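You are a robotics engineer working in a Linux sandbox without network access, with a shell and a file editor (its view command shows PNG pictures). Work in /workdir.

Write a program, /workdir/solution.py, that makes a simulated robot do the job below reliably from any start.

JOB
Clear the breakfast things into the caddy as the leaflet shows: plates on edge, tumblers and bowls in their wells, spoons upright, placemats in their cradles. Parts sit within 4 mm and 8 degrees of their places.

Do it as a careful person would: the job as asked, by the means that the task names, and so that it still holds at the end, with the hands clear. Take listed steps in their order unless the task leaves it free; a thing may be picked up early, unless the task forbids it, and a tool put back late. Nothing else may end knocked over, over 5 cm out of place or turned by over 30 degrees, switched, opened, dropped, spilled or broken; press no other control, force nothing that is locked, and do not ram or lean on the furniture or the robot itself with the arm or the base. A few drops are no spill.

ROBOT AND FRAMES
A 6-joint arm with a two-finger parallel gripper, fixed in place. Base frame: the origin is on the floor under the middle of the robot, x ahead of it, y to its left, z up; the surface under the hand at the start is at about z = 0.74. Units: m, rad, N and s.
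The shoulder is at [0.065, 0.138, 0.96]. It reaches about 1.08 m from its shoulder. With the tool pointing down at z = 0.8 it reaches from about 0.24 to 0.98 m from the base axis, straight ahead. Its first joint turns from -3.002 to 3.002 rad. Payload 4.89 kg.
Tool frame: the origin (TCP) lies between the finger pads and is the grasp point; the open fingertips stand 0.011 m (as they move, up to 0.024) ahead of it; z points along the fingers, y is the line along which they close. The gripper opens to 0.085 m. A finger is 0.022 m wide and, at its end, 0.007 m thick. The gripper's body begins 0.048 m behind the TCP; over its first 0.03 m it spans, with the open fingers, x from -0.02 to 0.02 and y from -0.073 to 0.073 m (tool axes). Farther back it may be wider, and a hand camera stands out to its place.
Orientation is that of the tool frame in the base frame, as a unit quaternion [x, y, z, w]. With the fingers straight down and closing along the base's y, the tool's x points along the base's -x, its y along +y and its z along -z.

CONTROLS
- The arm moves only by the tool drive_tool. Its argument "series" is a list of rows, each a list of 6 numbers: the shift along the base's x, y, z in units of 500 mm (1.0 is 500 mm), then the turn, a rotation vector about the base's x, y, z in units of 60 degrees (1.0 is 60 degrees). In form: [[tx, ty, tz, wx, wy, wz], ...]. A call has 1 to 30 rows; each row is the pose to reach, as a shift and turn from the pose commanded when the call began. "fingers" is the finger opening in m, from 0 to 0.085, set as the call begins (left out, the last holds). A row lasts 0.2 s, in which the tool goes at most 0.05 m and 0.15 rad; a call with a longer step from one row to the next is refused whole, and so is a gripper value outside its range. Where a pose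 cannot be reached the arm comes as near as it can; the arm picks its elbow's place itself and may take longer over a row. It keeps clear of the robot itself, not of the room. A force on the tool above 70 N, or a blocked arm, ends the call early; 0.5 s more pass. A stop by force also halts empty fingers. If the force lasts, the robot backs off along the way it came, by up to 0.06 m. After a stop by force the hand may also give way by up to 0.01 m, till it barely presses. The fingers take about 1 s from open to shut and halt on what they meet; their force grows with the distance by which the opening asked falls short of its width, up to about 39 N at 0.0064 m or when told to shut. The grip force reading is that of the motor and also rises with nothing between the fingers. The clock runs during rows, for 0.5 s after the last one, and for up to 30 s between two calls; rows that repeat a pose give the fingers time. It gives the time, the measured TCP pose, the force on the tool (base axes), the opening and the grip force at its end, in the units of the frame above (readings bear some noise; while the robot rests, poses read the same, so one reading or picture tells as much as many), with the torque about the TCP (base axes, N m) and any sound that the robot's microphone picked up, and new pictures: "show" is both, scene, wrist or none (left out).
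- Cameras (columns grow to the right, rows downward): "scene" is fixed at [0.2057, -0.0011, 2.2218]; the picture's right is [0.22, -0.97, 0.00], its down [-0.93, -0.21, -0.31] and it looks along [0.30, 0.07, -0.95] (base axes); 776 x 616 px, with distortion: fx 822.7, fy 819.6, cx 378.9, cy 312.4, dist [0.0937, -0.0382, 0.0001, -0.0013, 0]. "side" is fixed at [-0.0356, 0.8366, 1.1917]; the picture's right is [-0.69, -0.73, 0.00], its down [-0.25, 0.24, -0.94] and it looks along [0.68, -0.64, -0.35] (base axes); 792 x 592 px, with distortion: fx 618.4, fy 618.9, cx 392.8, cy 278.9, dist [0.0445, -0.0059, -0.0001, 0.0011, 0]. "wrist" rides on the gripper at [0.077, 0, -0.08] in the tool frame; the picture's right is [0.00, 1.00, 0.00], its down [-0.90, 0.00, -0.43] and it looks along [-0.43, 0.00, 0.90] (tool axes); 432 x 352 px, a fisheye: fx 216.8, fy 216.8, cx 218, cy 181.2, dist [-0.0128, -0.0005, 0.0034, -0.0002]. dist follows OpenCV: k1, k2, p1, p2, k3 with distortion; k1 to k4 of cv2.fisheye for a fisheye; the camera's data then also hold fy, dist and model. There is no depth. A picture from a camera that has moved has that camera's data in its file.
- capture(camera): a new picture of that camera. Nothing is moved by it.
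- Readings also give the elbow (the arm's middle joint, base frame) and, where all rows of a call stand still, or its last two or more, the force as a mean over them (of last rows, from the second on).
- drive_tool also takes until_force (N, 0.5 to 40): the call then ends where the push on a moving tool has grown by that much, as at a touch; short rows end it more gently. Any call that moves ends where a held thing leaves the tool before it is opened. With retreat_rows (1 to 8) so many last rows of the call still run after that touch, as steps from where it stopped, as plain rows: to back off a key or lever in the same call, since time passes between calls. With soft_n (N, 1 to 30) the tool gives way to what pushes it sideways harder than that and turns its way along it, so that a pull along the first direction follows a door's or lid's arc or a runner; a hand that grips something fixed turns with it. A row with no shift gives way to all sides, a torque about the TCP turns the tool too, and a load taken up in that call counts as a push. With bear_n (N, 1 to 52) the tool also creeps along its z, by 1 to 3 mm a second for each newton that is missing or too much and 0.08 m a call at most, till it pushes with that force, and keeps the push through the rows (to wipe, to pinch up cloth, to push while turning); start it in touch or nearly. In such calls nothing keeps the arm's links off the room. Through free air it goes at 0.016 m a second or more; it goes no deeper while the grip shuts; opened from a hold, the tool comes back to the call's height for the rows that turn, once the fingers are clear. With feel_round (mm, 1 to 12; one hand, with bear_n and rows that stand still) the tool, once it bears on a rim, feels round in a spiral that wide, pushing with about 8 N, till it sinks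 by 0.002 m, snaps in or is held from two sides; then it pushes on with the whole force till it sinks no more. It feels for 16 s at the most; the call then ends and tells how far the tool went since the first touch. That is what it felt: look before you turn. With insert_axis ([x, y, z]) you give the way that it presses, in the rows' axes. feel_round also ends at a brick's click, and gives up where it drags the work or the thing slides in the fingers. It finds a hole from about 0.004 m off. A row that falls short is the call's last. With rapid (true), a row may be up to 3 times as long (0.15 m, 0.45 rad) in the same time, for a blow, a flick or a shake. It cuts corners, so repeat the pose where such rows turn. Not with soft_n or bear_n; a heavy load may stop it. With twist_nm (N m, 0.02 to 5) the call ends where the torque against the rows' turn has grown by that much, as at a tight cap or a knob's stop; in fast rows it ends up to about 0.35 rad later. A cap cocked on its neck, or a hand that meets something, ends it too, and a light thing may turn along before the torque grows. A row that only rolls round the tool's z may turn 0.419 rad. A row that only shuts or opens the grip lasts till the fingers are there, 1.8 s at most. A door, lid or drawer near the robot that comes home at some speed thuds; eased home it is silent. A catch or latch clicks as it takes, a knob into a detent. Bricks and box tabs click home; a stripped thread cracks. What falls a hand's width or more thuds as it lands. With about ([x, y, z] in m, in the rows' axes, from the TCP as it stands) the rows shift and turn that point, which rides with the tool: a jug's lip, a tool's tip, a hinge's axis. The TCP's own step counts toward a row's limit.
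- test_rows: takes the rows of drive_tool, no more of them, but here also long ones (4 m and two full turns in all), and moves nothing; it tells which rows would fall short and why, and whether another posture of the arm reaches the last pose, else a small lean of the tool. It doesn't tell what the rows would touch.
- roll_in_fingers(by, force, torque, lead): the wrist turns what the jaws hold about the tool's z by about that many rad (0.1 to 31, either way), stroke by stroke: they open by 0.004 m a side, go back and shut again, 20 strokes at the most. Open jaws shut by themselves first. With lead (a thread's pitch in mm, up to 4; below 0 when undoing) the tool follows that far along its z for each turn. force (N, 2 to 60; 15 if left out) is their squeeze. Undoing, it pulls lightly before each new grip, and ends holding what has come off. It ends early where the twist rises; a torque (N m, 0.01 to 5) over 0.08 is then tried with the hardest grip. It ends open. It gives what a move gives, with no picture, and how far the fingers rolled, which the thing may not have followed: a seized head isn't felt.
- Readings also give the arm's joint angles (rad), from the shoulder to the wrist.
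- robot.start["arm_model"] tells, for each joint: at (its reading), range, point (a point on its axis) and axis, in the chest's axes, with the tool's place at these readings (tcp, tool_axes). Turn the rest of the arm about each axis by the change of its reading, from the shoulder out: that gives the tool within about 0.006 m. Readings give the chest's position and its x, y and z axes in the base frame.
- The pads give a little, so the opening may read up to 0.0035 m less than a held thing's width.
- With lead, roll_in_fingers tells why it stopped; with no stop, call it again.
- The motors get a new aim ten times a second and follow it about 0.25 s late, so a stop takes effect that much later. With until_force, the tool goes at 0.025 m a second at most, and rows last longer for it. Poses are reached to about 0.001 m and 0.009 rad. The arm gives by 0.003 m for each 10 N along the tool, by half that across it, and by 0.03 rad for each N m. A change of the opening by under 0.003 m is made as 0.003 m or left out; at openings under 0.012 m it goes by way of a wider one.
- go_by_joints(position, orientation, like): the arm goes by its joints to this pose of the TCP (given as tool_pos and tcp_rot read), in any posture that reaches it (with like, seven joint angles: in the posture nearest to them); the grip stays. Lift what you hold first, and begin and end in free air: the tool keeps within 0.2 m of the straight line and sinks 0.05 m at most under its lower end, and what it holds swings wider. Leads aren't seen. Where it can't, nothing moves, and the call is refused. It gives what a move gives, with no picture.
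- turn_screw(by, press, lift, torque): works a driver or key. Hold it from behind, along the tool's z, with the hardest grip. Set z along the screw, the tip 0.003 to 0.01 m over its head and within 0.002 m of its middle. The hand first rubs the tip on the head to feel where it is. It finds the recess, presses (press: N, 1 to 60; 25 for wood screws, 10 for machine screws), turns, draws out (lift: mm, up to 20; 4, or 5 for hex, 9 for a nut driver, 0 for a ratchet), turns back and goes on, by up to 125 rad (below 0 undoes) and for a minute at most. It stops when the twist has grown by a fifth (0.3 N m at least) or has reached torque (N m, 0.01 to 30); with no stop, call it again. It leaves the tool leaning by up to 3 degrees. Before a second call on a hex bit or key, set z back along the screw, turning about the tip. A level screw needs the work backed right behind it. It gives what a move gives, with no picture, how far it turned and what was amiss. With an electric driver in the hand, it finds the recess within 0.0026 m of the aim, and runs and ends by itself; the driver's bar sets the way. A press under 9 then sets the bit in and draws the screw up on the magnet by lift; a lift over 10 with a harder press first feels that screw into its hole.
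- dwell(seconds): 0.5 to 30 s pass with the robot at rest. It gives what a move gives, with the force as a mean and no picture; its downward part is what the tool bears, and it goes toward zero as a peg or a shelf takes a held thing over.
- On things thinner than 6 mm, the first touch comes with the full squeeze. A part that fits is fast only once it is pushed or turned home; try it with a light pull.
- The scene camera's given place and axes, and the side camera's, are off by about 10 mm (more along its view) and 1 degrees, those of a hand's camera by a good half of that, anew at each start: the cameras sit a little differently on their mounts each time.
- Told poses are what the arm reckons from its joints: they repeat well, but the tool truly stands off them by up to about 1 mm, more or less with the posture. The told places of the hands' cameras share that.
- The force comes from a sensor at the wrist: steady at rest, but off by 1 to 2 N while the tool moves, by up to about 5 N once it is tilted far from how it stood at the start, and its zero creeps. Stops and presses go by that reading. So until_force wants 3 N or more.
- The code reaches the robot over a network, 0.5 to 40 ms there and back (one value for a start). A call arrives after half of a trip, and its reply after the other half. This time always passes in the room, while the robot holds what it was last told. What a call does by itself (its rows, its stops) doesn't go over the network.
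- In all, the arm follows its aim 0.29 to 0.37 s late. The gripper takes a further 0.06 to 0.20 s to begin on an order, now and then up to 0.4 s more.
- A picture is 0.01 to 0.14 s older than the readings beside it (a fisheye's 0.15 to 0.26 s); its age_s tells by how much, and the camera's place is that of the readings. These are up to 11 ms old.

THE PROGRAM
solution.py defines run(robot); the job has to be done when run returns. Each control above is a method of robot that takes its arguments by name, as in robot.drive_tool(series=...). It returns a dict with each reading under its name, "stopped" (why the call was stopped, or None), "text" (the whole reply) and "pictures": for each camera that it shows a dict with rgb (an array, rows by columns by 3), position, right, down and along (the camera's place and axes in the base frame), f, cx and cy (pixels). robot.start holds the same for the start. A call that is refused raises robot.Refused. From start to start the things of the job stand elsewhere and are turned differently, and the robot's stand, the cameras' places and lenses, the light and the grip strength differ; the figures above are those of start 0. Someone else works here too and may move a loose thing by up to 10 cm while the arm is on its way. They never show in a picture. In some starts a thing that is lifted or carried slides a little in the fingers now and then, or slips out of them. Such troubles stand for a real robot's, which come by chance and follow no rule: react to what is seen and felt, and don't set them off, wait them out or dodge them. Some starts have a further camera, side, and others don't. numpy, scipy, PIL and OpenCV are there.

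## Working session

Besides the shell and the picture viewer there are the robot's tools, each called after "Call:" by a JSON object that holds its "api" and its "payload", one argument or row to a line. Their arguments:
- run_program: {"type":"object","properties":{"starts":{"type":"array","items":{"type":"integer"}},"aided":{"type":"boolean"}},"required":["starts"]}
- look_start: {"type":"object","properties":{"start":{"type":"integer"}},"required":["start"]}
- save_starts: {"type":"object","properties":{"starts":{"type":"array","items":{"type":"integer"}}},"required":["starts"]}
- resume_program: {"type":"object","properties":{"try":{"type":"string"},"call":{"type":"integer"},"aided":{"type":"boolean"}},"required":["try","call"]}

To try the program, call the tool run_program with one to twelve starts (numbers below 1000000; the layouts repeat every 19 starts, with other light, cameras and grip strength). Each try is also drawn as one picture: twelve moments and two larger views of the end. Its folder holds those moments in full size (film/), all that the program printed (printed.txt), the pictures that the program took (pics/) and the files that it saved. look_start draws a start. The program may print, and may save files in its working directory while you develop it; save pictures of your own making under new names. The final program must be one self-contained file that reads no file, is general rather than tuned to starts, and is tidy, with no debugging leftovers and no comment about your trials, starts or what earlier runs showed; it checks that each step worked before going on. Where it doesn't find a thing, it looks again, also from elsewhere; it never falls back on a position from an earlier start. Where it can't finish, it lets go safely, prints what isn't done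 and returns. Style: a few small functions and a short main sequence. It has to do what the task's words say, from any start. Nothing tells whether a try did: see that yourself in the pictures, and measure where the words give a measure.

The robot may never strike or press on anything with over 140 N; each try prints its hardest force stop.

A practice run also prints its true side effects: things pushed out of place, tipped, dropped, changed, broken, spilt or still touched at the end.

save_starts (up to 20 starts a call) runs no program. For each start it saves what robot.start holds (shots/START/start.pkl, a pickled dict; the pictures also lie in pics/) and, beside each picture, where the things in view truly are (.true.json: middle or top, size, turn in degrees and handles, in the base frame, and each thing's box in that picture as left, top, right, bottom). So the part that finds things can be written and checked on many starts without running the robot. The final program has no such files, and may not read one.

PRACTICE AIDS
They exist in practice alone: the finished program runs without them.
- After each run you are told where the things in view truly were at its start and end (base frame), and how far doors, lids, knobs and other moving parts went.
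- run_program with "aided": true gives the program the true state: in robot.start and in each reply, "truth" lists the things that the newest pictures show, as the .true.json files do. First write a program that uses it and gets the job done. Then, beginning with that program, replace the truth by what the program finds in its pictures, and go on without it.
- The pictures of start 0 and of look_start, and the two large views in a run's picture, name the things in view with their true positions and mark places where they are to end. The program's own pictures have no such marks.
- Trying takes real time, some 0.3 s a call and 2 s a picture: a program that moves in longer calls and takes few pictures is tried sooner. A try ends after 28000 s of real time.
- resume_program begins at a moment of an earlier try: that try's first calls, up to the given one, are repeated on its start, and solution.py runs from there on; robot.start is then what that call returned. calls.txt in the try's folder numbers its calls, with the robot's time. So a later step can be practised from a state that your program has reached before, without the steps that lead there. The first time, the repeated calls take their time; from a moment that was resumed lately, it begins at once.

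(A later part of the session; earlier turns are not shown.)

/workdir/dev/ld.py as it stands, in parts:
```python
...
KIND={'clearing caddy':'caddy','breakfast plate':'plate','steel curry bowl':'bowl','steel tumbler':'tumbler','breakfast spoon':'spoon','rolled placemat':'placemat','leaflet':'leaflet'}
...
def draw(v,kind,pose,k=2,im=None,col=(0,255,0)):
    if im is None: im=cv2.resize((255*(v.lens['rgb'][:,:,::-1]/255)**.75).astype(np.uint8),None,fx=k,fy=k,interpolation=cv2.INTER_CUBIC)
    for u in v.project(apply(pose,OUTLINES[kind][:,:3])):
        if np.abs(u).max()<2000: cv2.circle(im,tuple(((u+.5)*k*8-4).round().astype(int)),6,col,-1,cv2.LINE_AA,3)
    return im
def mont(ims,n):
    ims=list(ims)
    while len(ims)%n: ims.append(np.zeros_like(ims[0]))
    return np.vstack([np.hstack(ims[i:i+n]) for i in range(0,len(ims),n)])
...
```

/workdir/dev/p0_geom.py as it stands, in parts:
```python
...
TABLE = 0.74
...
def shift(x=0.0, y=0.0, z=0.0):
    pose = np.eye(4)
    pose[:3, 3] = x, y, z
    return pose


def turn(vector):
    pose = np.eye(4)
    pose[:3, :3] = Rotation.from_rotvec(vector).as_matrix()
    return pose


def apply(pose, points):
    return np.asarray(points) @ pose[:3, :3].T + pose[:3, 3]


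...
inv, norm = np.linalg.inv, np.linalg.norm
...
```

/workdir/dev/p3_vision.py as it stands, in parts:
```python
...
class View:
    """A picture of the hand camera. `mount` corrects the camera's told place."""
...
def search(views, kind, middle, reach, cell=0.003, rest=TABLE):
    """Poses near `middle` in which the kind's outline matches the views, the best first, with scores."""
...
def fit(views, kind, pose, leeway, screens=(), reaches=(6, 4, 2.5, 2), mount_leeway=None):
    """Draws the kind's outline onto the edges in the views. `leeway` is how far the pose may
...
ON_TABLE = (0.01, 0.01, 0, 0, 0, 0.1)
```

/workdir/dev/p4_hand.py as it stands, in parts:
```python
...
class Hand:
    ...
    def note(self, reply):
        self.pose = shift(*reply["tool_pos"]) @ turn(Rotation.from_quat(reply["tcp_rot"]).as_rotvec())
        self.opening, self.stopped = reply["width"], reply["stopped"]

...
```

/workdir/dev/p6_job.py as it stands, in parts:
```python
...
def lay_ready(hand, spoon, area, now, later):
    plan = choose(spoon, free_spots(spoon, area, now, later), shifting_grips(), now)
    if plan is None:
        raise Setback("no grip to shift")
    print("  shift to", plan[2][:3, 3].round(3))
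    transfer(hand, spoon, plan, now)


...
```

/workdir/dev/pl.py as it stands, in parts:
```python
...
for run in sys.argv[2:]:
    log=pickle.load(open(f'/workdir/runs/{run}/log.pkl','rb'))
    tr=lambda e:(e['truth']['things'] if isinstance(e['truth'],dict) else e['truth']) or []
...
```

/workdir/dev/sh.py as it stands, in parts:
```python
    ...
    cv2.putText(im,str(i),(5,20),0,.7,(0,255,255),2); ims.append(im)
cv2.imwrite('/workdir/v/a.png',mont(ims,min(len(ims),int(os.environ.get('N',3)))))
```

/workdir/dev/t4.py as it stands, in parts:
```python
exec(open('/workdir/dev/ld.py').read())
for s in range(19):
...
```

Call:
{"api": "run_program", "payload": {
  "starts": [3,4,6,7,8,9,11,12,13,15,16,17],
  "aided": true
}}

```text
start 3: the program ran to its end; ended at 471 s after 264 calls; force stops 0; side effects: none; picture: runs/009_start3/film.png
truly, at the start (base frame, m): clearing caddy middle [0.723, 0.024, 0.784], turned -91.0 degrees; breakfast plate middle [0.657, 0.325, 0.75], turned -83.0 degrees; steel curry bowl middle [0.825, 0.315, 0.759], turned -34.0 degrees; steel tumbler middle [0.916, 0.191, 0.782], turned -162.0 degrees; breakfast spoon middle [1.023, 0.259, 0.746], turned 105.0 degrees; rolled placemat middle [0.805, 0.513, 0.757], turned -6.0 degrees; breakfast plate middle [0.675, -0.285, 0.75], turned -20.0 degrees; steel curry bowl middle [0.839, -0.214, 0.759], turned -86.0 degrees; steel tumbler middle [0.841, -0.371, 0.782], turned -104.0 degrees; breakfast spoon middle [0.933, -0.259, 0.746], turned -110.0 degrees; rolled placemat middle [0.755, -0.482, 0.757], turned 14.0 degrees
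truly, at the end (base frame, m): clearing caddy middle [0.723, 0.024, 0.784], turned -91.0 degrees; breakfast plate middle [0.802, 0.111, 0.841], turned -88.0 degrees; steel curry bowl middle [0.738, -0.113, 0.771], turned -36.0 degrees; steel tumbler middle [0.817, -0.035, 0.794], turned 164.0 degrees; breakfast spoon middle [1.023, 0.259, 0.746], turned 105.0 degrees; rolled placemat middle [0.67, 0.025, 0.769], turned -91.0 degrees; breakfast plate middle [0.834, 0.108, 0.841], turned 86.0 degrees; steel curry bowl middle [0.739, -0.034, 0.771], turned -116.0 degrees; steel tumbler middle [0.816, -0.114, 0.794], turned -108.0 degrees; breakfast spoon middle [0.733, 0.149, 0.824], turned 0.0 degrees; rolled placemat middle [0.618, 0.026, 0.769], turned 90.0 degrees

start 4: the program ran to its end; ended at 438 s after 224 calls; force stops 0; side effects: none; picture: runs/009_start4/film.png
truly, at the start (base frame, m): clearing caddy middle [0.71, 0.182, 0.784], turned -90.0 degrees; breakfast plate middle [0.636, 0.469, 0.75], turned -89.0 degrees; steel curry bowl middle [0.95, 0.258, 0.759], turned 8.0 degrees; steel tumbler middle [0.607, 0.711, 0.782], turned 129.0 degrees; breakfast spoon middle [0.955, 0.448, 0.746], turned 71.0 degrees; rolled placemat middle [0.648, 0.622, 0.757], turned 1.0 degrees; breakfast plate middle [0.625, -0.135, 0.75], turned -20.0 degrees; steel curry bowl middle [0.795, -0.088, 0.759], turned -88.0 degrees; steel tumbler middle [0.784, -0.199, 0.782], turned -95.0 degrees; breakfast spoon middle [0.881, -0.133, 0.746], turned -92.0 degrees; rolled placemat middle [0.708, -0.312, 0.757], turned 4.0 degrees
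truly, at the end (base frame, m): clearing caddy middle [0.71, 0.182, 0.784], turned -90.0 degrees; breakfast plate middle [0.787, 0.268, 0.841], turned 87.0 degrees; steel curry bowl middle [0.79, 0.121, 0.798], turned -90.0 degrees; steel tumbler middle [0.757, 0.028, 0.821], turned 83.0 degrees; breakfast spoon middle [0.955, 0.448, 0.746], turned 73.0 degrees; rolled placemat middle [0.648, 0.622, 0.757], turned 1.0 degrees; breakfast plate middle [0.749, 0.084, 0.786], turned 24.0 degrees; steel curry bowl middle [0.711, 0.123, 0.798], turned -93.0 degrees; steel tumbler middle [0.821, 0.064, 0.818], turned -35.0 degrees; breakfast spoon middle [0.881, -0.133, 0.746], turned -92.0 degrees; rolled placemat middle [0.708, -0.312, 0.757], turned 4.0 degrees
CRASH

start 6: the program ran to its end; ended at 468 s after 270 calls; force stops 0; side effects: none; picture: runs/009_start6/film.png
truly, at the start (base frame, m): clearing caddy middle [0.7, -0.016, 0.784], turned -89.0 degrees; breakfast plate middle [0.597, 0.28, 0.75], turned -2.0 degrees; steel curry bowl middle [0.749, 0.226, 0.759], turned -102.0 degrees; steel tumbler middle [1.008, 0.216, 0.782], turned -84.0 degrees; breakfast spoon middle [0.884, 0.285, 0.746], turned 82.0 degrees; rolled placemat middle [0.715, 0.446, 0.757], turned 3.0 degrees; breakfast plate middle [0.625, -0.335, 0.75], turned -20.0 degrees; steel curry bowl middle [0.899, -0.052, 0.759], turned 80.0 degrees; steel tumbler middle [0.793, -0.363, 0.782], turned -100.0 degrees; breakfast spoon middle [0.869, -0.308, 0.746], turned -95.0 degrees; rolled placemat middle [0.662, -0.514, 0.757], turned -4.0 degrees
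truly, at the end (base frame, m): clearing caddy middle [0.7, -0.016, 0.784], turned -89.0 degrees; breakfast plate middle [0.809, 0.069, 0.841], turned -82.0 degrees; steel curry bowl middle [0.716, -0.074, 0.771], turned -90.0 degrees; steel tumbler middle [0.795, -0.071, 0.794], turned -69.0 degrees; breakfast spoon middle [0.707, 0.108, 0.824], turned 9.0 degrees; rolled placemat middle [0.647, -0.017, 0.769], turned -89.0 degrees; breakfast plate middle [0.777, 0.073, 0.841], turned -87.0 degrees; steel curry bowl middle [0.718, -0.152, 0.771], turned 83.0 degrees; steel tumbler middle [0.796, -0.151, 0.794], turned -102.0 degrees; breakfast spoon middle [0.706, 0.029, 0.824], turned 6.0 degrees; rolled placemat middle [0.594, -0.018, 0.769], turned -90.0 degrees; leaflet middle [1.054, -0.19, 0.873], turned -90.0 degrees

start 7: the program ran to its end; ended at 437 s after 250 calls; force stops 0; side effects: none; picture: runs/009_start7/film.png
truly, at the start (base frame, m): clearing caddy middle [0.575, 0.179, 0.784], turned -93.0 degrees; breakfast plate middle [0.525, 0.475, 0.75], turned -90.0 degrees; steel curry bowl middle [0.678, 0.515, 0.759], turned 5.0 degrees; steel tumbler middle [0.849, 0.289, 0.782], turned -167.0 degrees; breakfast spoon middle [0.753, 0.395, 0.746], turned 89.0 degrees; rolled placemat middle [0.566, 0.618, 0.757], turned 3.0 degrees; breakfast plate middle [0.525, -0.135, 0.75], turned -20.0 degrees; steel curry bowl middle [0.688, -0.073, 0.759], turned -90.0 degrees; steel tumbler middle [0.689, -0.181, 0.782], turned -96.0 degrees; breakfast spoon middle [0.76, -0.065, 0.746], turned -91.0 degrees; rolled placemat middle [0.648, -0.334, 0.757], turned -9.0 degrees
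truly, at the end (base frame, m): clearing caddy middle [0.575, 0.179, 0.784], turned -93.0 degrees; breakfast plate middle [0.657, 0.257, 0.841], turned -92.0 degrees; steel curry bowl middle [0.586, 0.121, 0.771], turned -1.0 degrees; steel tumbler middle [0.666, 0.116, 0.794], turned -171.0 degrees; breakfast spoon middle [0.585, 0.223, 0.824], turned 32.0 degrees; rolled placemat middle [0.522, 0.183, 0.769], turned 87.0 degrees; breakfast plate middle [0.689, 0.257, 0.841], turned 82.0 degrees; steel curry bowl middle [0.583, 0.043, 0.771], turned -100.0 degrees; steel tumbler middle [0.66, 0.038, 0.794], turned -90.0 degrees; breakfast spoon middle [0.59, 0.303, 0.824], turned 3.0 degrees; rolled placemat middle [0.469, 0.185, 0.769], turned -94.0 degrees

start 8: the program ran to its end; ended at 467 s after 272 calls; force stops 0; side effects: none; picture: runs/009_start8/film.png
truly, at the start (base frame, m): clearing caddy middle [0.559, -0.029, 0.784], turned 15.0 degrees; breakfast plate middle [0.453, 0.27, 0.75], turned -95.0 degrees; steel curry bowl middle [0.609, 0.277, 0.759], turned -80.0 degrees; steel tumbler middle [0.85, 0.142, 0.782], turned 164.0 degrees; breakfast spoon middle [0.733, 0.297, 0.746], turned 71.0 degrees; rolled placemat middle [0.596, 0.412, 0.757], turned 1.0 degrees; breakfast plate middle [0.475, -0.335, 0.75], turned -20.0 degrees; steel curry bowl middle [0.642, -0.3, 0.759], turned -92.0 degrees; steel tumbler middle [0.498, -0.584, 0.782], turned 147.0 degrees; breakfast spoon middle [0.73, -0.325, 0.746], turned -80.0 degrees; rolled placemat middle [0.515, -0.486, 0.757], turned 1.0 degrees; leaflet middle [0.891, -0.156, 0.873], turned -93.0 degrees
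truly, at the end (base frame, m): clearing caddy middle [0.559, -0.029, 0.784], turned 15.0 degrees; breakfast plate middle [0.451, 0.056, 0.841], turned -161.0 degrees; steel curry bowl middle [0.687, 0.02, 0.771], turned -81.0 degrees; steel tumbler middle [0.591, 0.076, 0.794], turned 160.0 degrees; breakfast spoon middle [0.436, -0.052, 0.824], turned 108.0 degrees; rolled placemat middle [0.573, -0.082, 0.769], turned 15.0 degrees; breakfast plate middle [0.457, 0.024, 0.841], turned 15.0 degrees; steel curry bowl middle [0.61, 0.0, 0.771], turned -90.0 degrees; steel tumbler middle [0.668, 0.095, 0.794], turned 147.0 degrees; breakfast spoon middle [0.514, -0.035, 0.824], turned 111.0 degrees; rolled placemat middle [0.587, -0.133, 0.769], turned 15.0 degrees; leaflet middle [0.891, -0.156, 0.873], turned -93.0 degrees

start 9: the program ran to its end; ended at 495 s after 279 calls; force stops 0; side effects: none; picture: runs/009_start9/film.png
truly, at the start (base frame, m): clearing caddy middle [0.52, -0.022, 0.784], turned -87.0 degrees; breakfast plate middle [0.457, 0.274, 0.75], turned -90.0 degrees; steel curry bowl middle [0.608, 0.231, 0.759], turned -92.0 degrees; steel tumbler middle [0.458, 0.515, 0.782], turned -30.0 degrees; breakfast spoon middle [0.782, 0.23, 0.746], turned 105.0 degrees; rolled placemat middle [0.562, 0.406, 0.757], turned 1.0 degrees; breakfast plate middle [0.442, -0.337, 0.75], turned 173.0 degrees; steel curry bowl middle [0.634, -0.298, 0.759], turned -89.0 degrees; steel tumbler middle [0.521, -0.569, 0.782], turned -9.0 degrees; breakfast spoon middle [0.715, -0.343, 0.746], turned -82.0 degrees; rolled placemat middle [0.533, -0.49, 0.757], turned -2.0 degrees; leaflet middle [0.862, -0.247, 0.873], turned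 -91.0 degrees
truly, at the end (base frame, m): clearing caddy middle [0.52, -0.022, 0.784], turned -87.0 degrees; breakfast plate middle [0.626, 0.07, 0.841], turned -88.0 degrees; steel curry bowl middle [0.542, -0.157, 0.771], turned -85.0 degrees; steel tumbler middle [0.355, 0.457, 0.765], turned -77.0 degrees; breakfast spoon middle [0.525, 0.022, 0.824], turned 147.0 degrees; rolled placemat middle [0.466, -0.024, 0.769], turned -87.0 degrees; breakfast plate middle [0.594, 0.068, 0.841], turned -111.0 degrees; steel curry bowl middle [0.539, -0.078, 0.771], turned -87.0 degrees; steel tumbler middle [0.621, -0.154, 0.794], turned -6.0 degrees; breakfast spoon middle [0.521, 0.104, 0.824], turned 13.0 degrees; rolled placemat middle [0.413, -0.027, 0.769], turned -87.0 degrees

start 11: the program ran to its end; ended at 497 s after 285 calls; force stops 0; side effects: none; picture: runs/009_start11/film.png
truly, at the start (base frame, m): clearing caddy middle [0.492, 0.082, 0.784], turned 88.0 degrees; breakfast plate middle [0.447, 0.383, 0.75], turned -91.0 degrees; steel curry bowl middle [0.864, 0.373, 0.759], turned -126.0 degrees; steel tumbler middle [0.601, 0.369, 0.782], turned -94.0 degrees; breakfast spoon middle [0.757, 0.298, 0.746], turned 95.0 degrees; rolled placemat middle [0.551, 0.54, 0.757], turned -6.0 degrees; breakfast plate middle [0.466, -0.216, 0.75], turned -6.0 degrees; steel curry bowl middle [0.634, -0.164, 0.759], turned -97.0 degrees; steel tumbler middle [0.636, -0.302, 0.782], turned -87.0 degrees; breakfast spoon middle [0.715, -0.217, 0.746], turned -88.0 degrees; rolled placemat middle [0.496, -0.421, 0.757], turned 19.0 degrees; leaflet middle [0.884, -0.047, 0.873], turned -99.0 degrees
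truly, at the end (base frame, m): clearing caddy middle [0.492, 0.082, 0.784], turned 88.0 degrees; breakfast plate middle [0.412, -0.001, 0.841], turned -90.0 degrees; steel curry bowl middle [0.477, 0.14, 0.771], turned 140.0 degrees; steel tumbler middle [0.403, 0.221, 0.794], turned -98.0 degrees; breakfast spoon middle [0.483, 0.038, 0.824], turned -174.0 degrees; rolled placemat middle [0.545, 0.08, 0.769], turned -92.0 degrees; breakfast plate middle [0.38, 0.003, 0.841], turned -83.0 degrees; steel curry bowl middle [0.481, 0.218, 0.771], turned -98.0 degrees; steel tumbler middle [0.398, 0.141, 0.794], turned -91.0 degrees; breakfast spoon middle [0.48, -0.041, 0.824], turned -172.0 degrees; rolled placemat middle [0.598, 0.078, 0.769], turned 88.0 degrees

start 12: the program ran to its end; ended at 471 s after 282 calls; force stops 0; side effects: none; picture: runs/009_start12/film.png
truly, at the start (base frame, m): clearing caddy middle [0.731, 0.068, 0.784], turned -88.0 degrees; breakfast plate middle [0.622, 0.377, 0.75], turned -88.0 degrees; steel curry bowl middle [0.778, 0.352, 0.759], turned -85.0 degrees; steel tumbler middle [0.783, 0.451, 0.782], turned -92.0 degrees; breakfast spoon middle [0.872, 0.384, 0.746], turned 79.0 degrees; rolled placemat middle [0.729, 0.563, 0.757], turned -16.0 degrees; breakfast plate middle [0.6, -0.235, 0.75], turned 89.0 degrees; steel curry bowl middle [0.759, -0.177, 0.759], turned -77.0 degrees; steel tumbler middle [0.776, -0.28, 0.782], turned 28.0 degrees; breakfast spoon middle [0.851, -0.247, 0.746], turned -92.0 degrees; rolled placemat middle [0.71, -0.418, 0.757], turned 17.0 degrees
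truly, at the end (base frame, m): clearing caddy middle [0.731, 0.068, 0.784], turned -88.0 degrees; breakfast plate middle [0.806, 0.155, 0.841], turned -85.0 degrees; steel curry bowl middle [0.749, 0.011, 0.771], turned -66.0 degrees; steel tumbler middle [0.83, -0.064, 0.794], turned -95.0 degrees; breakfast spoon middle [0.737, 0.112, 0.824], turned 11.0 degrees; rolled placemat middle [0.679, 0.065, 0.77], turned -88.0 degrees; breakfast plate middle [0.838, 0.156, 0.841], turned 95.0 degrees; steel curry bowl middle [0.752, -0.067, 0.771], turned -77.0 degrees; steel tumbler middle [0.828, 0.014, 0.794], turned 30.0 degrees; breakfast spoon middle [0.734, 0.193, 0.824], turned 2.0 degrees; rolled placemat middle [0.626, 0.066, 0.769], turned 92.0 degrees; leaflet middle [1.023, 0.01, 0.873], turned -98.0 degrees

start 13: the program ran to its end; ended at 545 s after 318 calls; force stops 0; side effects: none; picture: runs/009_start13/film.png
truly, at the start (base frame, m): clearing caddy middle [0.758, 0.07, 0.784], turned -90.0 degrees; breakfast plate middle [0.681, 0.365, 0.75], turned -5.0 degrees; steel curry bowl middle [0.958, 0.169, 0.759], turned 167.0 degrees; steel tumbler middle [0.838, 0.352, 0.782], turned -114.0 degrees; breakfast spoon middle [0.95, 0.364, 0.746], turned 123.0 degrees; rolled placemat middle [0.831, 0.529, 0.757], turned 12.0 degrees; breakfast plate middle [0.675, -0.235, 0.75], turned -20.0 degrees; steel curry bowl middle [0.841, -0.213, 0.759], turned -91.0 degrees; steel tumbler middle [0.846, -0.325, 0.782], turned -91.0 degrees; breakfast spoon middle [0.949, -0.204, 0.746], turned -84.0 degrees; rolled placemat middle [0.769, -0.406, 0.757], turned -2.0 degrees
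truly, at the end (base frame, m): clearing caddy middle [0.757, 0.07, 0.784], turned -90.0 degrees; breakfast plate middle [0.835, 0.154, 0.841], turned -91.0 degrees; steel curry bowl middle [0.773, -0.066, 0.771], turned 154.0 degrees; steel tumbler middle [0.852, 0.013, 0.794], turned -100.0 degrees; breakfast spoon middle [0.765, 0.194, 0.824], turned 9.0 degrees; rolled placemat middle [0.704, 0.07, 0.769], turned 90.0 degrees; breakfast plate middle [0.867, 0.16, 0.841], turned -91.0 degrees; steel curry bowl middle [0.774, 0.013, 0.771], turned -91.0 degrees; steel tumbler middle [0.851, -0.065, 0.794], turned -92.0 degrees; breakfast spoon middle [0.764, 0.114, 0.824], turned -5.0 degrees; rolled placemat middle [0.651, 0.07, 0.769], turned -90.0 degrees; leaflet middle [1.1, -0.105, 0.873], turned -93.0 degrees

start 15: the program ran to its end; ended at 466 s after 269 calls; force stops 0; side effects: none; picture: runs/009_start15/film.png
truly, at the start (base frame, m): clearing caddy middle [0.707, 0.079, 0.784], turned -95.0 degrees; breakfast plate middle [0.575, 0.375, 0.75], turned -90.0 degrees; steel curry bowl middle [0.729, 0.369, 0.759], turned 46.0 degrees; steel tumbler middle [0.92, 0.229, 0.782], turned -57.0 degrees; breakfast spoon middle [0.889, 0.363, 0.746], turned 91.0 degrees; rolled placemat middle [0.648, 0.539, 0.757], turned -14.0 degrees; breakfast plate middle [0.559, -0.236, 0.75], turned 10.0 degrees; steel curry bowl middle [0.74, -0.194, 0.759], turned -90.0 degrees; steel tumbler middle [0.715, -0.296, 0.782], turned -21.0 degrees; breakfast spoon middle [0.867, -0.228, 0.746], turned -94.0 degrees; rolled placemat middle [0.612, -0.422, 0.757], turned -12.0 degrees
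truly, at the end (base frame, m): clearing caddy middle [0.707, 0.079, 0.784], turned -95.0 degrees; breakfast plate middle [0.791, 0.158, 0.841], turned -92.0 degrees; steel curry bowl middle [0.719, 0.02, 0.771], turned 39.0 degrees; steel tumbler middle [0.796, 0.015, 0.794], turned -48.0 degrees; breakfast spoon middle [0.718, 0.123, 0.825], turned 104.0 degrees; rolled placemat middle [0.655, 0.083, 0.769], turned -94.0 degrees; breakfast plate middle [0.823, 0.155, 0.841], turned -88.0 degrees; steel curry bowl middle [0.712, -0.058, 0.771], turned -101.0 degrees; steel tumbler middle [0.791, -0.063, 0.794], turned -29.0 degrees; breakfast spoon middle [0.871, -0.229, 0.746], turned -94.0 degrees; rolled placemat middle [0.602, 0.088, 0.769], turned -95.0 degrees; leaflet middle [0.999, -0.131, 0.873], turned -90.0 degrees

start 16: the program ran to its end; ended at 511 s after 291 calls; force stops 0; side effects: none; picture: runs/009_start16/film.png
truly, at the start (base frame, m): clearing caddy middle [0.605, 0.122, 0.784], turned -92.0 degrees; breakfast plate middle [0.52, 0.423, 0.75], turned -97.0 degrees; steel curry bowl middle [0.68, 0.37, 0.759], turned -14.0 degrees; steel tumbler middle [0.818, 0.23, 0.782], turned 78.0 degrees; breakfast spoon middle [0.855, 0.383, 0.746], turned 97.0 degrees; rolled placemat middle [0.598, 0.593, 0.757], turned -11.0 degrees; breakfast plate middle [0.514, -0.181, 0.75], turned 83.0 degrees; steel curry bowl middle [0.681, -0.146, 0.759], turned -94.0 degrees; steel tumbler middle [0.669, -0.235, 0.782], turned -89.0 degrees; breakfast spoon middle [0.785, -0.18, 0.746], turned -83.0 degrees; rolled placemat middle [0.604, -0.337, 0.757], turned -6.0 degrees
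truly, at the end (base frame, m): clearing caddy middle [0.605, 0.122, 0.784], turned -92.0 degrees; breakfast plate middle [0.686, 0.207, 0.841], turned -93.0 degrees; steel curry bowl middle [0.62, 0.065, 0.771], turned 24.0 degrees; steel tumbler middle [0.698, 0.061, 0.794], turned 75.0 degrees; breakfast spoon middle [0.618, 0.246, 0.824], turned 8.0 degrees; rolled placemat middle [0.552, 0.124, 0.769], turned -92.0 degrees; breakfast plate middle [0.718, 0.206, 0.841], turned -96.0 degrees; steel curry bowl middle [0.617, -0.015, 0.771], turned -103.0 degrees; steel tumbler middle [0.695, -0.018, 0.794], turned -84.0 degrees; breakfast spoon middle [0.615, 0.167, 0.824], turned 4.0 degrees; rolled placemat middle [0.5, 0.125, 0.77], turned -92.0 degrees; leaflet middle [0.95, -0.078, 0.873], turned -87.0 degrees

start 17: the program ran to its end; ended at 461 s after 272 calls; force stops 0; side effects: none; picture: runs/009_start17/film.png
truly, at the start (base frame, m): clearing caddy middle [0.626, 0.039, 0.784], turned -169.0 degrees; breakfast plate middle [0.51, 0.325, 0.75], turned -92.0 degrees; steel curry bowl middle [0.681, 0.32, 0.759], turned -85.0 degrees; steel tumbler middle [0.572, 0.549, 0.782], turned 22.0 degrees; breakfast spoon middle [0.826, 0.298, 0.746], turned 62.0 degrees; rolled placemat middle [0.575, 0.462, 0.757], turned 0.0 degrees; breakfast plate middle [0.524, -0.302, 0.75], turned -90.0 degrees; steel curry bowl middle [0.689, -0.204, 0.759], turned -91.0 degrees; steel tumbler middle [0.673, -0.349, 0.782], turned -58.0 degrees; breakfast spoon middle [0.801, -0.312, 0.746], turned -89.0 degrees; rolled placemat middle [0.591, -0.458, 0.757], turned -10.0 degrees
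truly, at the end (base frame, m): clearing caddy middle [0.626, 0.039, 0.784], turned -169.0 degrees; breakfast plate middle [0.728, -0.053, 0.841], turned -159.0 degrees; steel curry bowl middle [0.571, 0.013, 0.771], turned -90.0 degrees; steel tumbler middle [0.509, -0.079, 0.794], turned 17.0 degrees; breakfast spoon middle [0.67, 0.041, 0.824], turned -70.0 degrees; rolled placemat middle [0.615, 0.092, 0.77], turned 11.0 degrees; breakfast plate middle [0.726, -0.021, 0.841], turned 8.0 degrees; steel curry bowl middle [0.493, -0.002, 0.771], turned -98.0 degrees; steel tumbler middle [0.587, -0.065, 0.794], turned -61.0 degrees; breakfast spoon middle [0.749, 0.056, 0.824], turned -68.0 degrees; rolled placemat middle [0.606, 0.142, 0.769], turned 11.0 degrees; leaflet middle [0.945, -0.053, 0.873], turned -88.0 degrees
```

```bash
cd /workdir; for f in runs/009_*/trace.txt; do echo "== $f"; awk '/^[a-z]/{hdr=$0} /SETBACK|blocked|felt|found again|Error/{ if(hdr!=""){print hdr; hdr=""}; print substr($0,1,110)}' $f | head -14; done
```

```text
== runs/009_start11/trace.txt
spoon [ 0.714 -0.218  0.746]
  SETBACK not held
  found again 3 0.95 0.93 [ 0.712 -0.218  0.746]
  SETBACK not held
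  found again 3 0.94 0.93 [ 0.714 -0.218  0.746]
== runs/009_start12/trace.txt
bowl [0.778 0.351 0.74 ]
  SETBACK moved
  found again 3 0.98 0.99 [0.769 0.294 0.74 ]
== runs/009_start13/trace.txt
plate [ 0.674 -0.235  0.74 ]
  SETBACK fingers landed on something
  found again 3 0.99 0.99 [ 0.71 -0.28  0.74]
bowl [0.957 0.168 0.74 ]
  SETBACK fingers landed on something
  found again 2 0.96 0.9 [0.958 0.168 0.74 ]
spoon [0.95  0.363 0.746]
  SETBACK not held
  found again 2 0.94 0.9 [0.951 0.364 0.746]
== runs/009_start15/trace.txt
spoon [ 0.866 -0.229  0.746]
  SETBACK not held
  found again 3 0.94 0.95 [ 0.869 -0.229  0.746]
  SETBACK not held
  found again 3 0.95 0.96 [ 0.87  -0.229  0.746]
  SETBACK not held
  found again 3 0.95 0.96 [ 0.871 -0.229  0.746]
== runs/009_start16/trace.txt
bowl [ 0.681 -0.145  0.74 ]
  SETBACK stopped in row 6: the held thing left the tool; the commanded pose is now the measured one
  found again 3 0.98 0.94 [ 0.635 -0.128  0.74 ]
placemat [ 0.602 -0.337  0.758]
  SETBACK stopped in row 8: the held thing left the tool; the commanded pose is now the measured one
  found again 3 0.92 0.84 [ 0.588 -0.133  0.758]
== runs/009_start17/trace.txt
== runs/009_start3/trace.txt
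plate [ 0.674 -0.285  0.74 ]
  SETBACK moved
  found again 3 0.96 0.92 [ 0.675 -0.285  0.74 ]
spoon [ 0.952 -0.201  0.746]
  SETBACK moved
  found again 3 0.31 0.22 [0.866 0.024 0.746]
  SETBACK no grip to shift
  found again 3 0.86 0.75 [1.023 0.259 0.746]
  SETBACK no grip to shift
  found again 1 0.94 0.82 [1.021 0.258 0.746]
== runs/009_start4/trace.txt
early shift
  SETBACK not held
plate [ 0.624 -0.135  0.74 ]
  SETBACK stopped in row 19: the held thing left the tool; the commanded pose is now the measured one
  found again 3 0.23 0.1 [0.931 0.307 0.74 ]
  SETBACK no grip
  found again 2 0.28 0.16 [0.934 0.292 0.74 ]
  SETBACK moved
  found again 2 0.28 0.09 [0.933 0.292 0.74 ]
tumbler [ 0.783 -0.199  0.74 ]
  held blocked 0.94 [ 0.7 -0.2 -0.6] [-0.1 -0.2  0. ] 0.0568
  felt round [ 5.7  1.3 27.1]
tumbler [0.607 0.71  0.74 ]
  held blocked 0.76 [ 0.6 -0.5 -0.3] [-0.3 -0.3  0. ] 0.0571
== runs/009_start6/trace.txt
== runs/009_start7/trace.txt
== runs/009_start8/trace.txt
bowl [0.608 0.276 0.74 ]
  SETBACK stopped in row 6: the held thing left the tool; the commanded pose is now the measured one
  found again 3 1.0 1.0 [0.654 0.267 0.74 ]
== runs/009_start9/trace.txt
tumbler [0.458 0.513 0.74 ]
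  SETBACK stopped in row 6: the held thing left the tool; the commanded pose is now the measured one
  found again 3 0.82 0.51 [0.577 0.231 0.74 ]
  SETBACK moved
  found again 3 0.43 0.25 [0.409 0.436 0.74 ]
  SETBACK moved
  found again 3 0.49 0.48 [0.229 0.681 0.74 ]
```

```bash
cd /workdir && cat > dev/slip.py <<'EOF'
exec(open('/workdir/dev/ld.py').read())
import sys
ims=[]
for run in sys.argv[1:]:
    log=pickle.load(open(f'/workdir/runs/{run}/log.pkl','rb'))
    L=open(f'/workdir/runs/{run}/trace.txt').read().split('\n')
    for n,l in enumerate(L):
        if re.match(r'[a-z]+ \[',l): hdr=l; kind=l.split()[0]
        if 'SETBACK' in l and 'left the tool' in l:
            i=int(re.search(r'pic (\d+)',L[n+1]).group(1))
            print(run,hdr,l[10:28],'pic',i,'tool',log[i-1]['tool_pos'],'->',log[i]['tool_pos'])
            for j in (i-1,i,i+1,i+3):
                print('    ',j,[(t['centre'],t['tilt']) for t in log[j]['truth'] if KIND[t['name']]==kind and norm(np.subtract(t['centre'],log[i]['tool_pos'])[:2])<.25])
            im=(255*(log[i]['pic']['rgb'][:,:,::-1]/255)**.75).astype(np.uint8).copy(); cv2.putText(im,run+' '+str(i),(5,20),0,.6,(0,255,255),2); ims.append(im)
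cv2.imwrite('/workdir/v/a.png',mont(ims,3))
EOF
python3 dev/slip.py 008_start2 009_start{4,8,9,16}
```

```text
008_start2 spoon [ 0.82  -0.201  0.746] stopped in row 13: pic 71 tool [0.8149, -0.1831, 0.7897] -> [0.5742, -0.265, 0.8165]
     70 []
     71 [([0.625, -0.3, 0.746], 18)]
     72 [([0.625, -0.3, 0.746], 18)]
     74 [([0.625, -0.3, 0.746], 18)]
009_start4 plate [ 0.624 -0.135  0.74 ] stopped in row 19: pic 15 tool [0.6794, -0.2097, 0.7943] -> [0.7844, 0.153, 1.0204]
     14 []
     15 [([0.778, 0.077, 0.786], 0)]
     16 [([0.778, 0.077, 0.786], 0)]
     18 [([0.778, 0.077, 0.786], 0)]
009_start8 bowl [0.608 0.276 0.74 ] stopped in row 6:  pic 48 tool [0.6084, 0.277, 0.803] -> [0.7219, 0.2291, 0.8191]
     47 [([0.609, 0.277, 0.784], 0)]
     48 [([0.654, 0.267, 0.759], 0)]
     49 [([0.654, 0.267, 0.759], 0)]
     51 [([0.654, 0.267, 0.759], 0)]
009_start9 tumbler [0.458 0.513 0.74 ] stopped in row 6:  pic 27 tool [0.4584, 0.5132, 0.8399] -> [0.4244, 0.3902, 0.8741]
     26 [([0.459, 0.514, 0.808], 0)]
     27 [([0.355, 0.457, 0.765], 87)]
     28 [([0.355, 0.457, 0.765], 87)]
     30 [([0.355, 0.457, 0.765], 87)]
009_start16 bowl [ 0.681 -0.145  0.74 ] stopped in row 6:  pic 48 tool [0.6818, -0.1457, 0.803] -> [0.5933, -0.0885, 0.8383]
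     47 [([0.62, 0.065, 0.771], 0), ([0.681, -0.145, 0.783], 0)]
     48 [([0.62, 0.065, 0.771], 0), ([0.635, -0.128, 0.759], 0)]
     49 [([0.62, 0.065, 0.771], 0), ([0.635, -0.128, 0.759], 0)]
     51 [([0.62, 0.065, 0.771], 0), ([0.635, -0.128, 0.759], 0)]
009_start16 placemat [ 0.602 -0.337  0.758] stopped in row 8:  pic 98 tool [0.6058, -0.3359, 0.7948] -> [0.5135, -0.1788, 0.8044]
     97 [([0.604, -0.336, 0.782], 15)]
     98 [([0.571, -0.165, 0.758], 167)]
     99 [([0.588, -0.133, 0.758], 50)]
     101 [([0.588, -0.133, 0.758], 50)]
```

View /workdir/v/a.png

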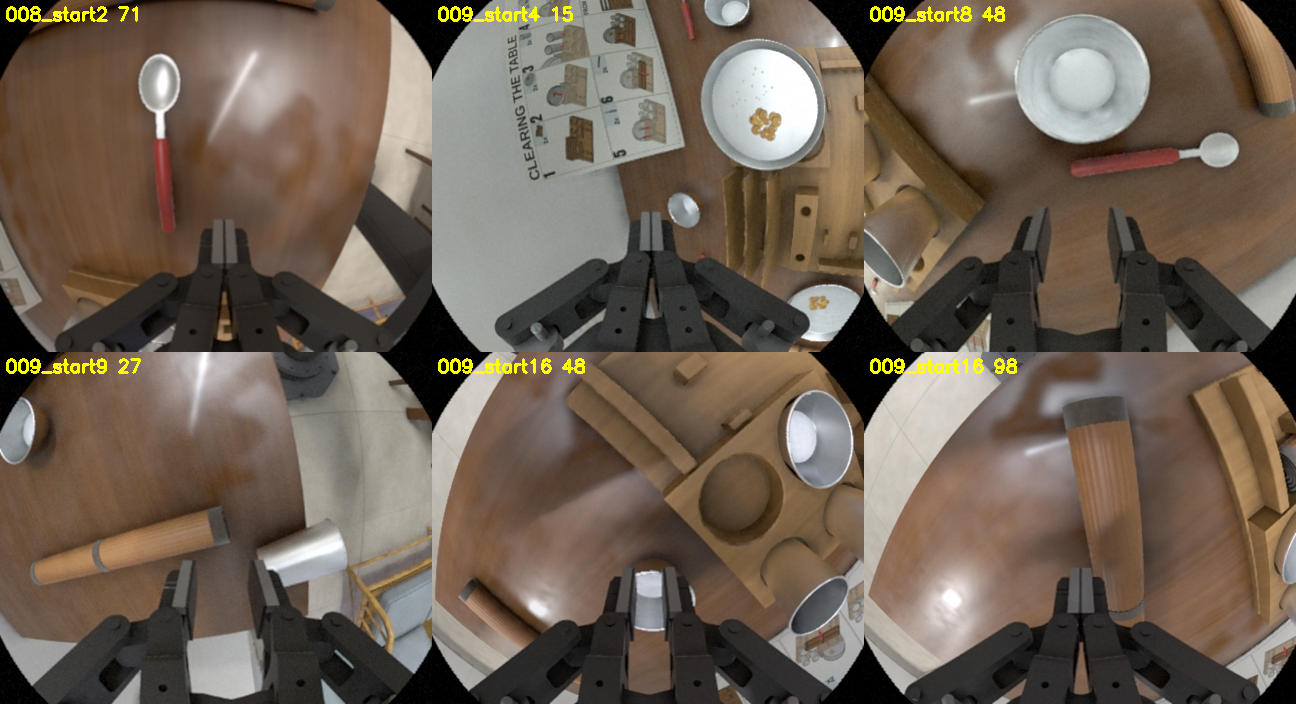

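```bash
cd /workdir && python3 - <<'EOF'
exec(open('/workdir/dev/ld.py').read())
for run,kind,p0 in (('008_start2','tumbler',(0.744,-0.356)),('009_start12','bowl',(0.778,0.352)),('009_start13','plate',(0.675,-0.235))):
    log=pickle.load(open(f'/workdir/runs/{run}/log.pkl','rb')); o=run
    for i,e in enumerate(log[:60]):
        c=[t['centre'][:2] for t in e['truth'] if KIND[t['name']]==kind and norm(np.subtract(t['centre'][:2],p0))<.11 and t['centre'][2]<.783]
        if c: o+=f' {i}:{round(1000*norm(np.subtract(c[0],p0)))}'
    print(o)
EOF
grep -B6 "not held" runs/009_start{11,15,13,4}/trace.txt | grep -v "found again" | cut -d/ -f2- | cut -c1-130 | grep -E "pic|grasp|held table" | awk 'NR%1==0' | head -44; grep -B4 "landed on" runs/009_start13/trace.txt | cut -c1-260;  grep -B3 "SETBACK moved" runs/009_start3/trace.txt | head -4
```

```text
008_start2 0:0 1:0 2:0 3:0 4:0 5:0 6:0 7:0 8:0 9:0 10:0 11:0 12:0 13:0 14:0 15:0 16:0 17:0 18:0 19:0 20:0 21:0 22:0 23:0 24:0 25:0 26:0 27:0 28:0 29:0 30:0 31:50 32:50 33:50 34:50 35:50 36:50
009_start12 0:0 1:0 2:0 3:0 4:0 5:0 6:0 7:0 8:0 9:0 10:0 11:0 12:0 13:0 14:0 15:0 16:0 17:60 18:58 19:58 20:58 21:58 22:58 23:58 24:58 25:58 26:58 27:58 28:58 29:58 30:58 31:58 32:58 33:58 34:58 35:58 36:58 37:58 38:58 39:58 40:58 41:58 42:58 43:58 44:59
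009_start13 0:0 1:0 2:0 3:0 4:0 5:0 6:0 7:0 8:0 9:0 10:0 11:56 12:56 13:56 14:56 15:56 16:56 17:57
009_start11/trace.txt-    [pic 52 call 135]
009_start11/trace.txt-  grasp short 0.7 width 0.0
009_start11/trace.txt-    [pic 53 call 139]
009_start11/trace.txt-  held table 0.8 [-0.3  2.1 -0.1] [-0.  -0.2 -0.7] 0.0
009_start11/trace.txt-    [pic 58 call 152]
009_start11/trace.txt-  grasp short 0.6 width 0.0
009_start11/trace.txt-    [pic 59 call 156]
009_start11/trace.txt-  held table 0.85 [-0.9  1.6 -0.2] [-0.  -0.4 -0.4] 0.0
009_start15/trace.txt-    [pic 52 call 134]
009_start15/trace.txt-  grasp short 0.6 width 0.0
009_start15/trace.txt-    [pic 53 call 138]
009_start15/trace.txt-  held table 0.86 [-1.8  1.  -0.3] [-0.  -0.7 -0.3] 0.0
009_start15/trace.txt-    [pic 58 call 151]
009_start15/trace.txt-  grasp short 0.3 width 0.0
009_start15/trace.txt-    [pic 59 call 155]
009_start15/trace.txt-  held table 0.94 [-0.2  1.4 -0.2] [-0.  -0.2 -0.5] 0.0
009_start15/trace.txt-    [pic 64 call 168]
009_start15/trace.txt-  grasp short 0.9 width 0.0
009_start15/trace.txt-    [pic 65 call 172]
009_start15/trace.txt-  held table 0.83 [-0.1  1.2 -0.1] [-0.  -0.3 -0.4] 0.0
009_start13/trace.txt-    [pic 61 call 167]
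009_start13/trace.txt-  grasp short 0.4 width 0.0
009_start13/trace.txt-    [pic 62 call 171]
009_start13/trace.txt-  held table 0.98 [-0.6 -1.   0.1] [ 0.  -1.  -0.1] 0.0
009_start4/trace.txt-    [pic 10 call 25]
009_start4/trace.txt-  grasp short 0.6 width 0.0
009_start4/trace.txt-    [pic 11 call 29]
009_start4/trace.txt-  held table 0.58 [ 0.4 -3.3  1.2] [0.  0.7 0.2] 0.0
009_start4/trace.txt-    [pic 51 call 139]
009_start4/trace.txt-    [pic 52 call 141]
009_start4/trace.txt-    [pic 53 call 143]
plate [ 0.674 -0.235  0.74 ]
    [pic 10 call 24]
  seen 0.96 moved 1.7
    [call 26] stopped in row 11: the force on the tool changed by as much as was asked; the commanded pose now lies on the row's line, as far along as the tool got F=[-0.5, 0.1, 1.2] w=0.0136
  SETBACK fingers landed on something
--
bowl [0.957 0.168 0.74 ]
    [pic 50 call 135]
  seen 0.96 moved 0.1
    [call 137] stopped in row 10: the force on the tool changed by as much as was asked; the commanded pose now lies on the row's line, as far along as the tool got F=[0.2, -0.5, -0.7] w=0.0833
  SETBACK fingers landed on something
plate [ 0.674 -0.285  0.74 ]
    [pic 10 call 24]
  seen 0.11 moved 1.2
  SETBACK moved
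```

```bash
cd /workdir && python3 - <<'EOF'
exec(open('/workdir/dev/ld.py').read())
for run in sorted(glob.glob('/workdir/runs/00[89]_*')):
    log=pickle.load(open(f'{run}/log.pkl','rb')); L=open(f'{run}/trace.txt').read().split('\n'); o=''
    for n,l in enumerate(L):
        if 'shift to' in l:
            for m in range(n,n+9):
                if 'held table' in L[m]:
                    i=int(re.search(r'pic (\d+)',L[m-1]).group(1)); R=Rotation.from_quat(log[i]['tcp_rot']).as_matrix()
                    o+=' [pic %d roll %.0f lean %.0f z %.1f w %.1f]'%(i,np.degrees(np.arcsin(R[2,1])),np.degrees(np.arcsin(R[2,0])),(log[i]['tool_pos'][2]+R[2,2]*.0245-TABLE)*1000,log[i]['width']*1000); break
    print(run[-11:],o)
def im(run,i):
    log=pickle.load(open(f'/workdir/runs/{run}/log.pkl','rb')); a=(255*(log[i]['pic']['rgb'][:,:,::-1]/255)**.75).astype(np.uint8).copy(); cv2.putText(a,f'{run} {i}',(5,20),0,.6,(0,255,255),2); return a
cv2.imwrite('/workdir/v/a.png',mont([im('009_start3',10),im('009_start13',50),im('009_start13',51),im('009_start11',52),im('009_start11',53),im('009_start13',12)],3))
EOF
```

```text
/008_start0  [pic 53 roll 0 lean -20 z 4.1 w 11.9]
/008_start1  [pic 69 roll -10 lean -1 z 3.4 w 11.6]
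008_start10 
008_start14  [pic 53 roll 0 lean 0 z 0.4 w 11.9] [pic 71 roll -0 lean -0 z 0.5 w 11.9]
/008_start2  [pic 69 roll 0 lean -0 z 0.2 w 12.0]
/008_start5 
009_start11  [pic 53 roll 20 lean 0 z 9.7 w 0.0] [pic 59 roll 20 lean -0 z 10.0 w 0.0] [pic 65 roll 20 lean -0 z 6.3 w 9.9]
009_start12  [pic 58 roll 0 lean -0 z 0.2 w 12.1] [pic 76 roll 0 lean 0 z 0.0 w 12.1]
009_start13  [pic 62 roll -21 lean 37 z 16.9 w 0.0] [pic 67 roll 20 lean -37 z 13.7 w 9.9] [pic 85 roll 10 lean -0 z 3.6 w 11.5]
009_start15  [pic 53 roll 20 lean -0 z 10.1 w 0.0] [pic 59 roll 21 lean -0 z 10.1 w 0.0] [pic 65 roll 20 lean -0 z 10.1 w 0.0] [pic 71 roll -0 lean 0 z 0.6 w 12.0]
009_start16  [pic 60 roll -0 lean 0 z 1.1 w 12.1]
009_start17  [pic 53 roll -0 lean 20 z 4.1 w 11.9] [pic 71 roll 0 lean 0 z 0.3 w 11.9]
/009_start3  [pic 58 roll 20 lean 37 z 13.1 w 10.6]
/009_start4  [pic 11 roll 20 lean 18 z 13.1 w 0.0]
/009_start6  [pic 53 roll 0 lean 0 z 0.4 w 11.8] [pic 71 roll 0 lean 0 z 1.1 w 11.8]
/009_start7  [pic 64 roll -0 lean 20 z 4.1 w 11.9]
/009_start8  [pic 71 roll 10 lean -0 z 3.5 w 11.5]
/009_start9  [pic 63 roll 10 lean 0 z 3.1 w 11.5]
```

View /workdir/v/a.png

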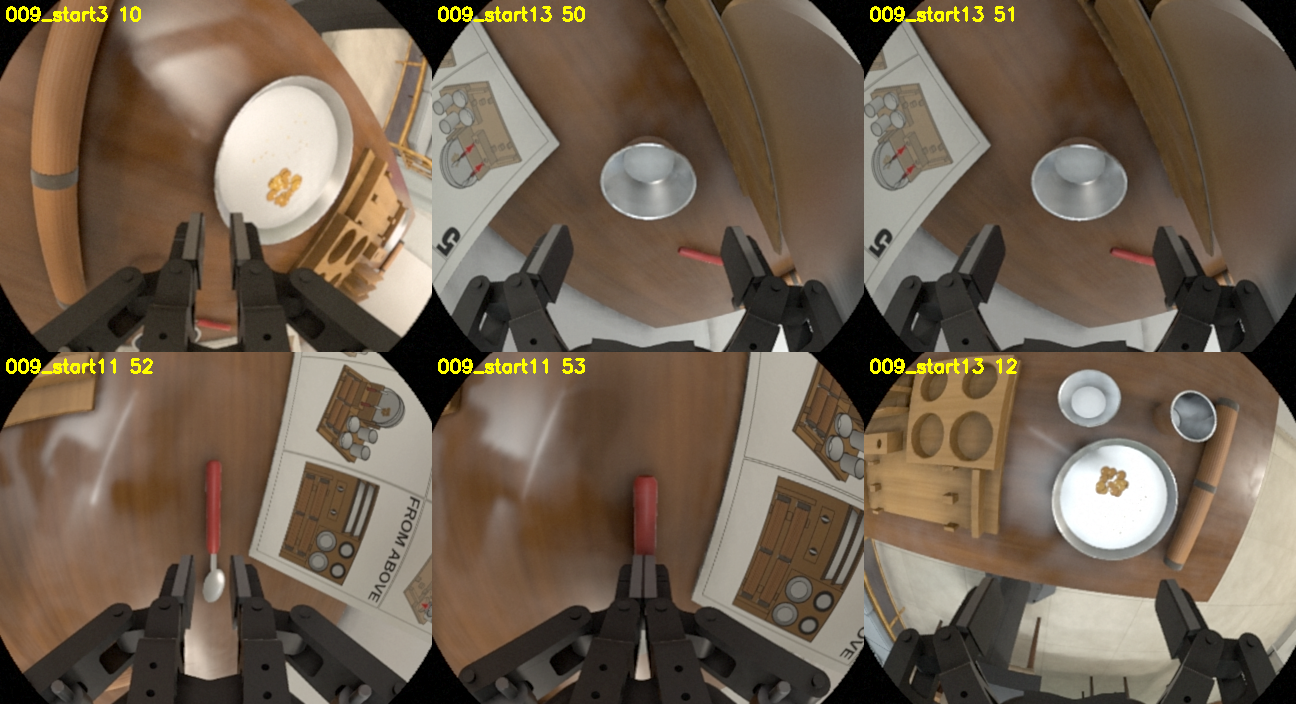

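```bash
cd /workdir && python3 - <<'EOF'
exec(open('/workdir/dev/ld.py').read())
# true in-hand drift between the first and later held pictures
for run in sorted(glob.glob('/workdir/runs/00[89]_*')):
    log=pickle.load(open(f'{run}/log.pkl','rb')); L=open(f'{run}/trace.txt').read().split('\n'); o=''; base=None
    for n,l in enumerate(L):
        if re.match(r'[a-z]+ \[',l): kind=l.split()[0]
        if l.startswith('early'): kind='spoon'
        if l.startswith('  held'):
            i=int(re.search(r'pic (\d+)',L[n-1]).group(1)); e=log[i]; T=shift(*e['tool_pos'])@turn(Rotation.from_quat(e['tcp_rot']).as_rotvec())
            c=[apply(inv(T),t['centre']) for t in e['truth'] if KIND[t['name']]==kind]
            c=min(c,key=norm) if c else None
            if c is not None and norm(c)>.12: c=None
            tag=l.split()[1]
            if tag=='table': base=None
            if c is None: continue
            if base is None or tag=='lifted' and norm(c-base)<.004: base=c
            if tag in('lifted','hover','hover2','seated') and norm(c-base)>.0035:
                print(run[-11:],kind,i,((c-base)*1000).round(0),l[:90]); base=c
log=pickle.load(open('/workdir/runs/009_start3/log.pkl','rb')); e=log[10]
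v=View(e['pic'],e['width'],e['mount']); print(e['mount']*1000)
p=shift(.675,-.285,TABLE)
for q in (p,shift(-.001,0,0)@p):
    r,sh=fit([v],'plate',q,ON_TABLE); print(sh,r[:3,3]*1000)
cv2.imwrite('/workdir/v/a.png',draw(v,'plate',p,3)[150:800,500:1200])
EOF
grep -h "seen" runs/00[89]_*/trace.txt | awk '$2<0.7' | tr '\n' ';'
```

```text
/008_start5 plate 13 [-1.  0.  5.]   held hover 0.64 [-1.1  1.5 -4.8] [ 0.3 -0.4  0. ] 0.002
/009_start4 bowl 53 [-6.  5. -8.]   held hover2 0.24 [-0.1  2.9  0.9] [-0.3 -4.4 -0. ] 0.0687
/009_start4 bowl 61 [ 3.  0. -2.]   held hover 0.7 [-1.7  1.5 -1. ] [ 0.1  7.1 -0. ] 0.0737
/009_start4 bowl 62 [ 1.  2. -3.]   held hover2 0.68 [-0.2  4.   1.9] [ 6.3  4.1 -0. ] 0.0728
/009_start4 bowl 64 [ 3.  3. -8.]   held seated 0.21 [-0.3  1.9 -1. ] [-0.2 -0.3  0. ] 0.0693
/009_start9 plate 20 [1. 0. 5.]   held hover 0.84 [-0.3  0.4 -6.6] [ 0.7  0.1 -0. ] 0.0019
[ 1.47 -0.39  6.35 -1.92 -2.7  -1.41]
0.5135135135135135 [ 674.81 -285.03  740.  ]
0.35135135135135137 [ 675.   -284.68  740.  ]
  seen 0.57 moved 1.1;  seen 0.68 moved 0.5;  seen 0.1 moved 4.3;  seen 0.02 moved 1.5;  seen 0.66 moved 1.3;  seen 0.66 moved 1.6;  seen 0.11 moved 1.2;  seen 0.0 moved 0.0;  seen 0.11 moved 3.5;  seen 0.65 moved 0.8;  seen 0.02 moved 2.5;  seen 0.08 moved 1.7;  seen 0.0 moved 0.0;  seen 0.62 moved 2.4;  seen 0.04 moved 1.4;  seen 0.08 moved 2.8;
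```

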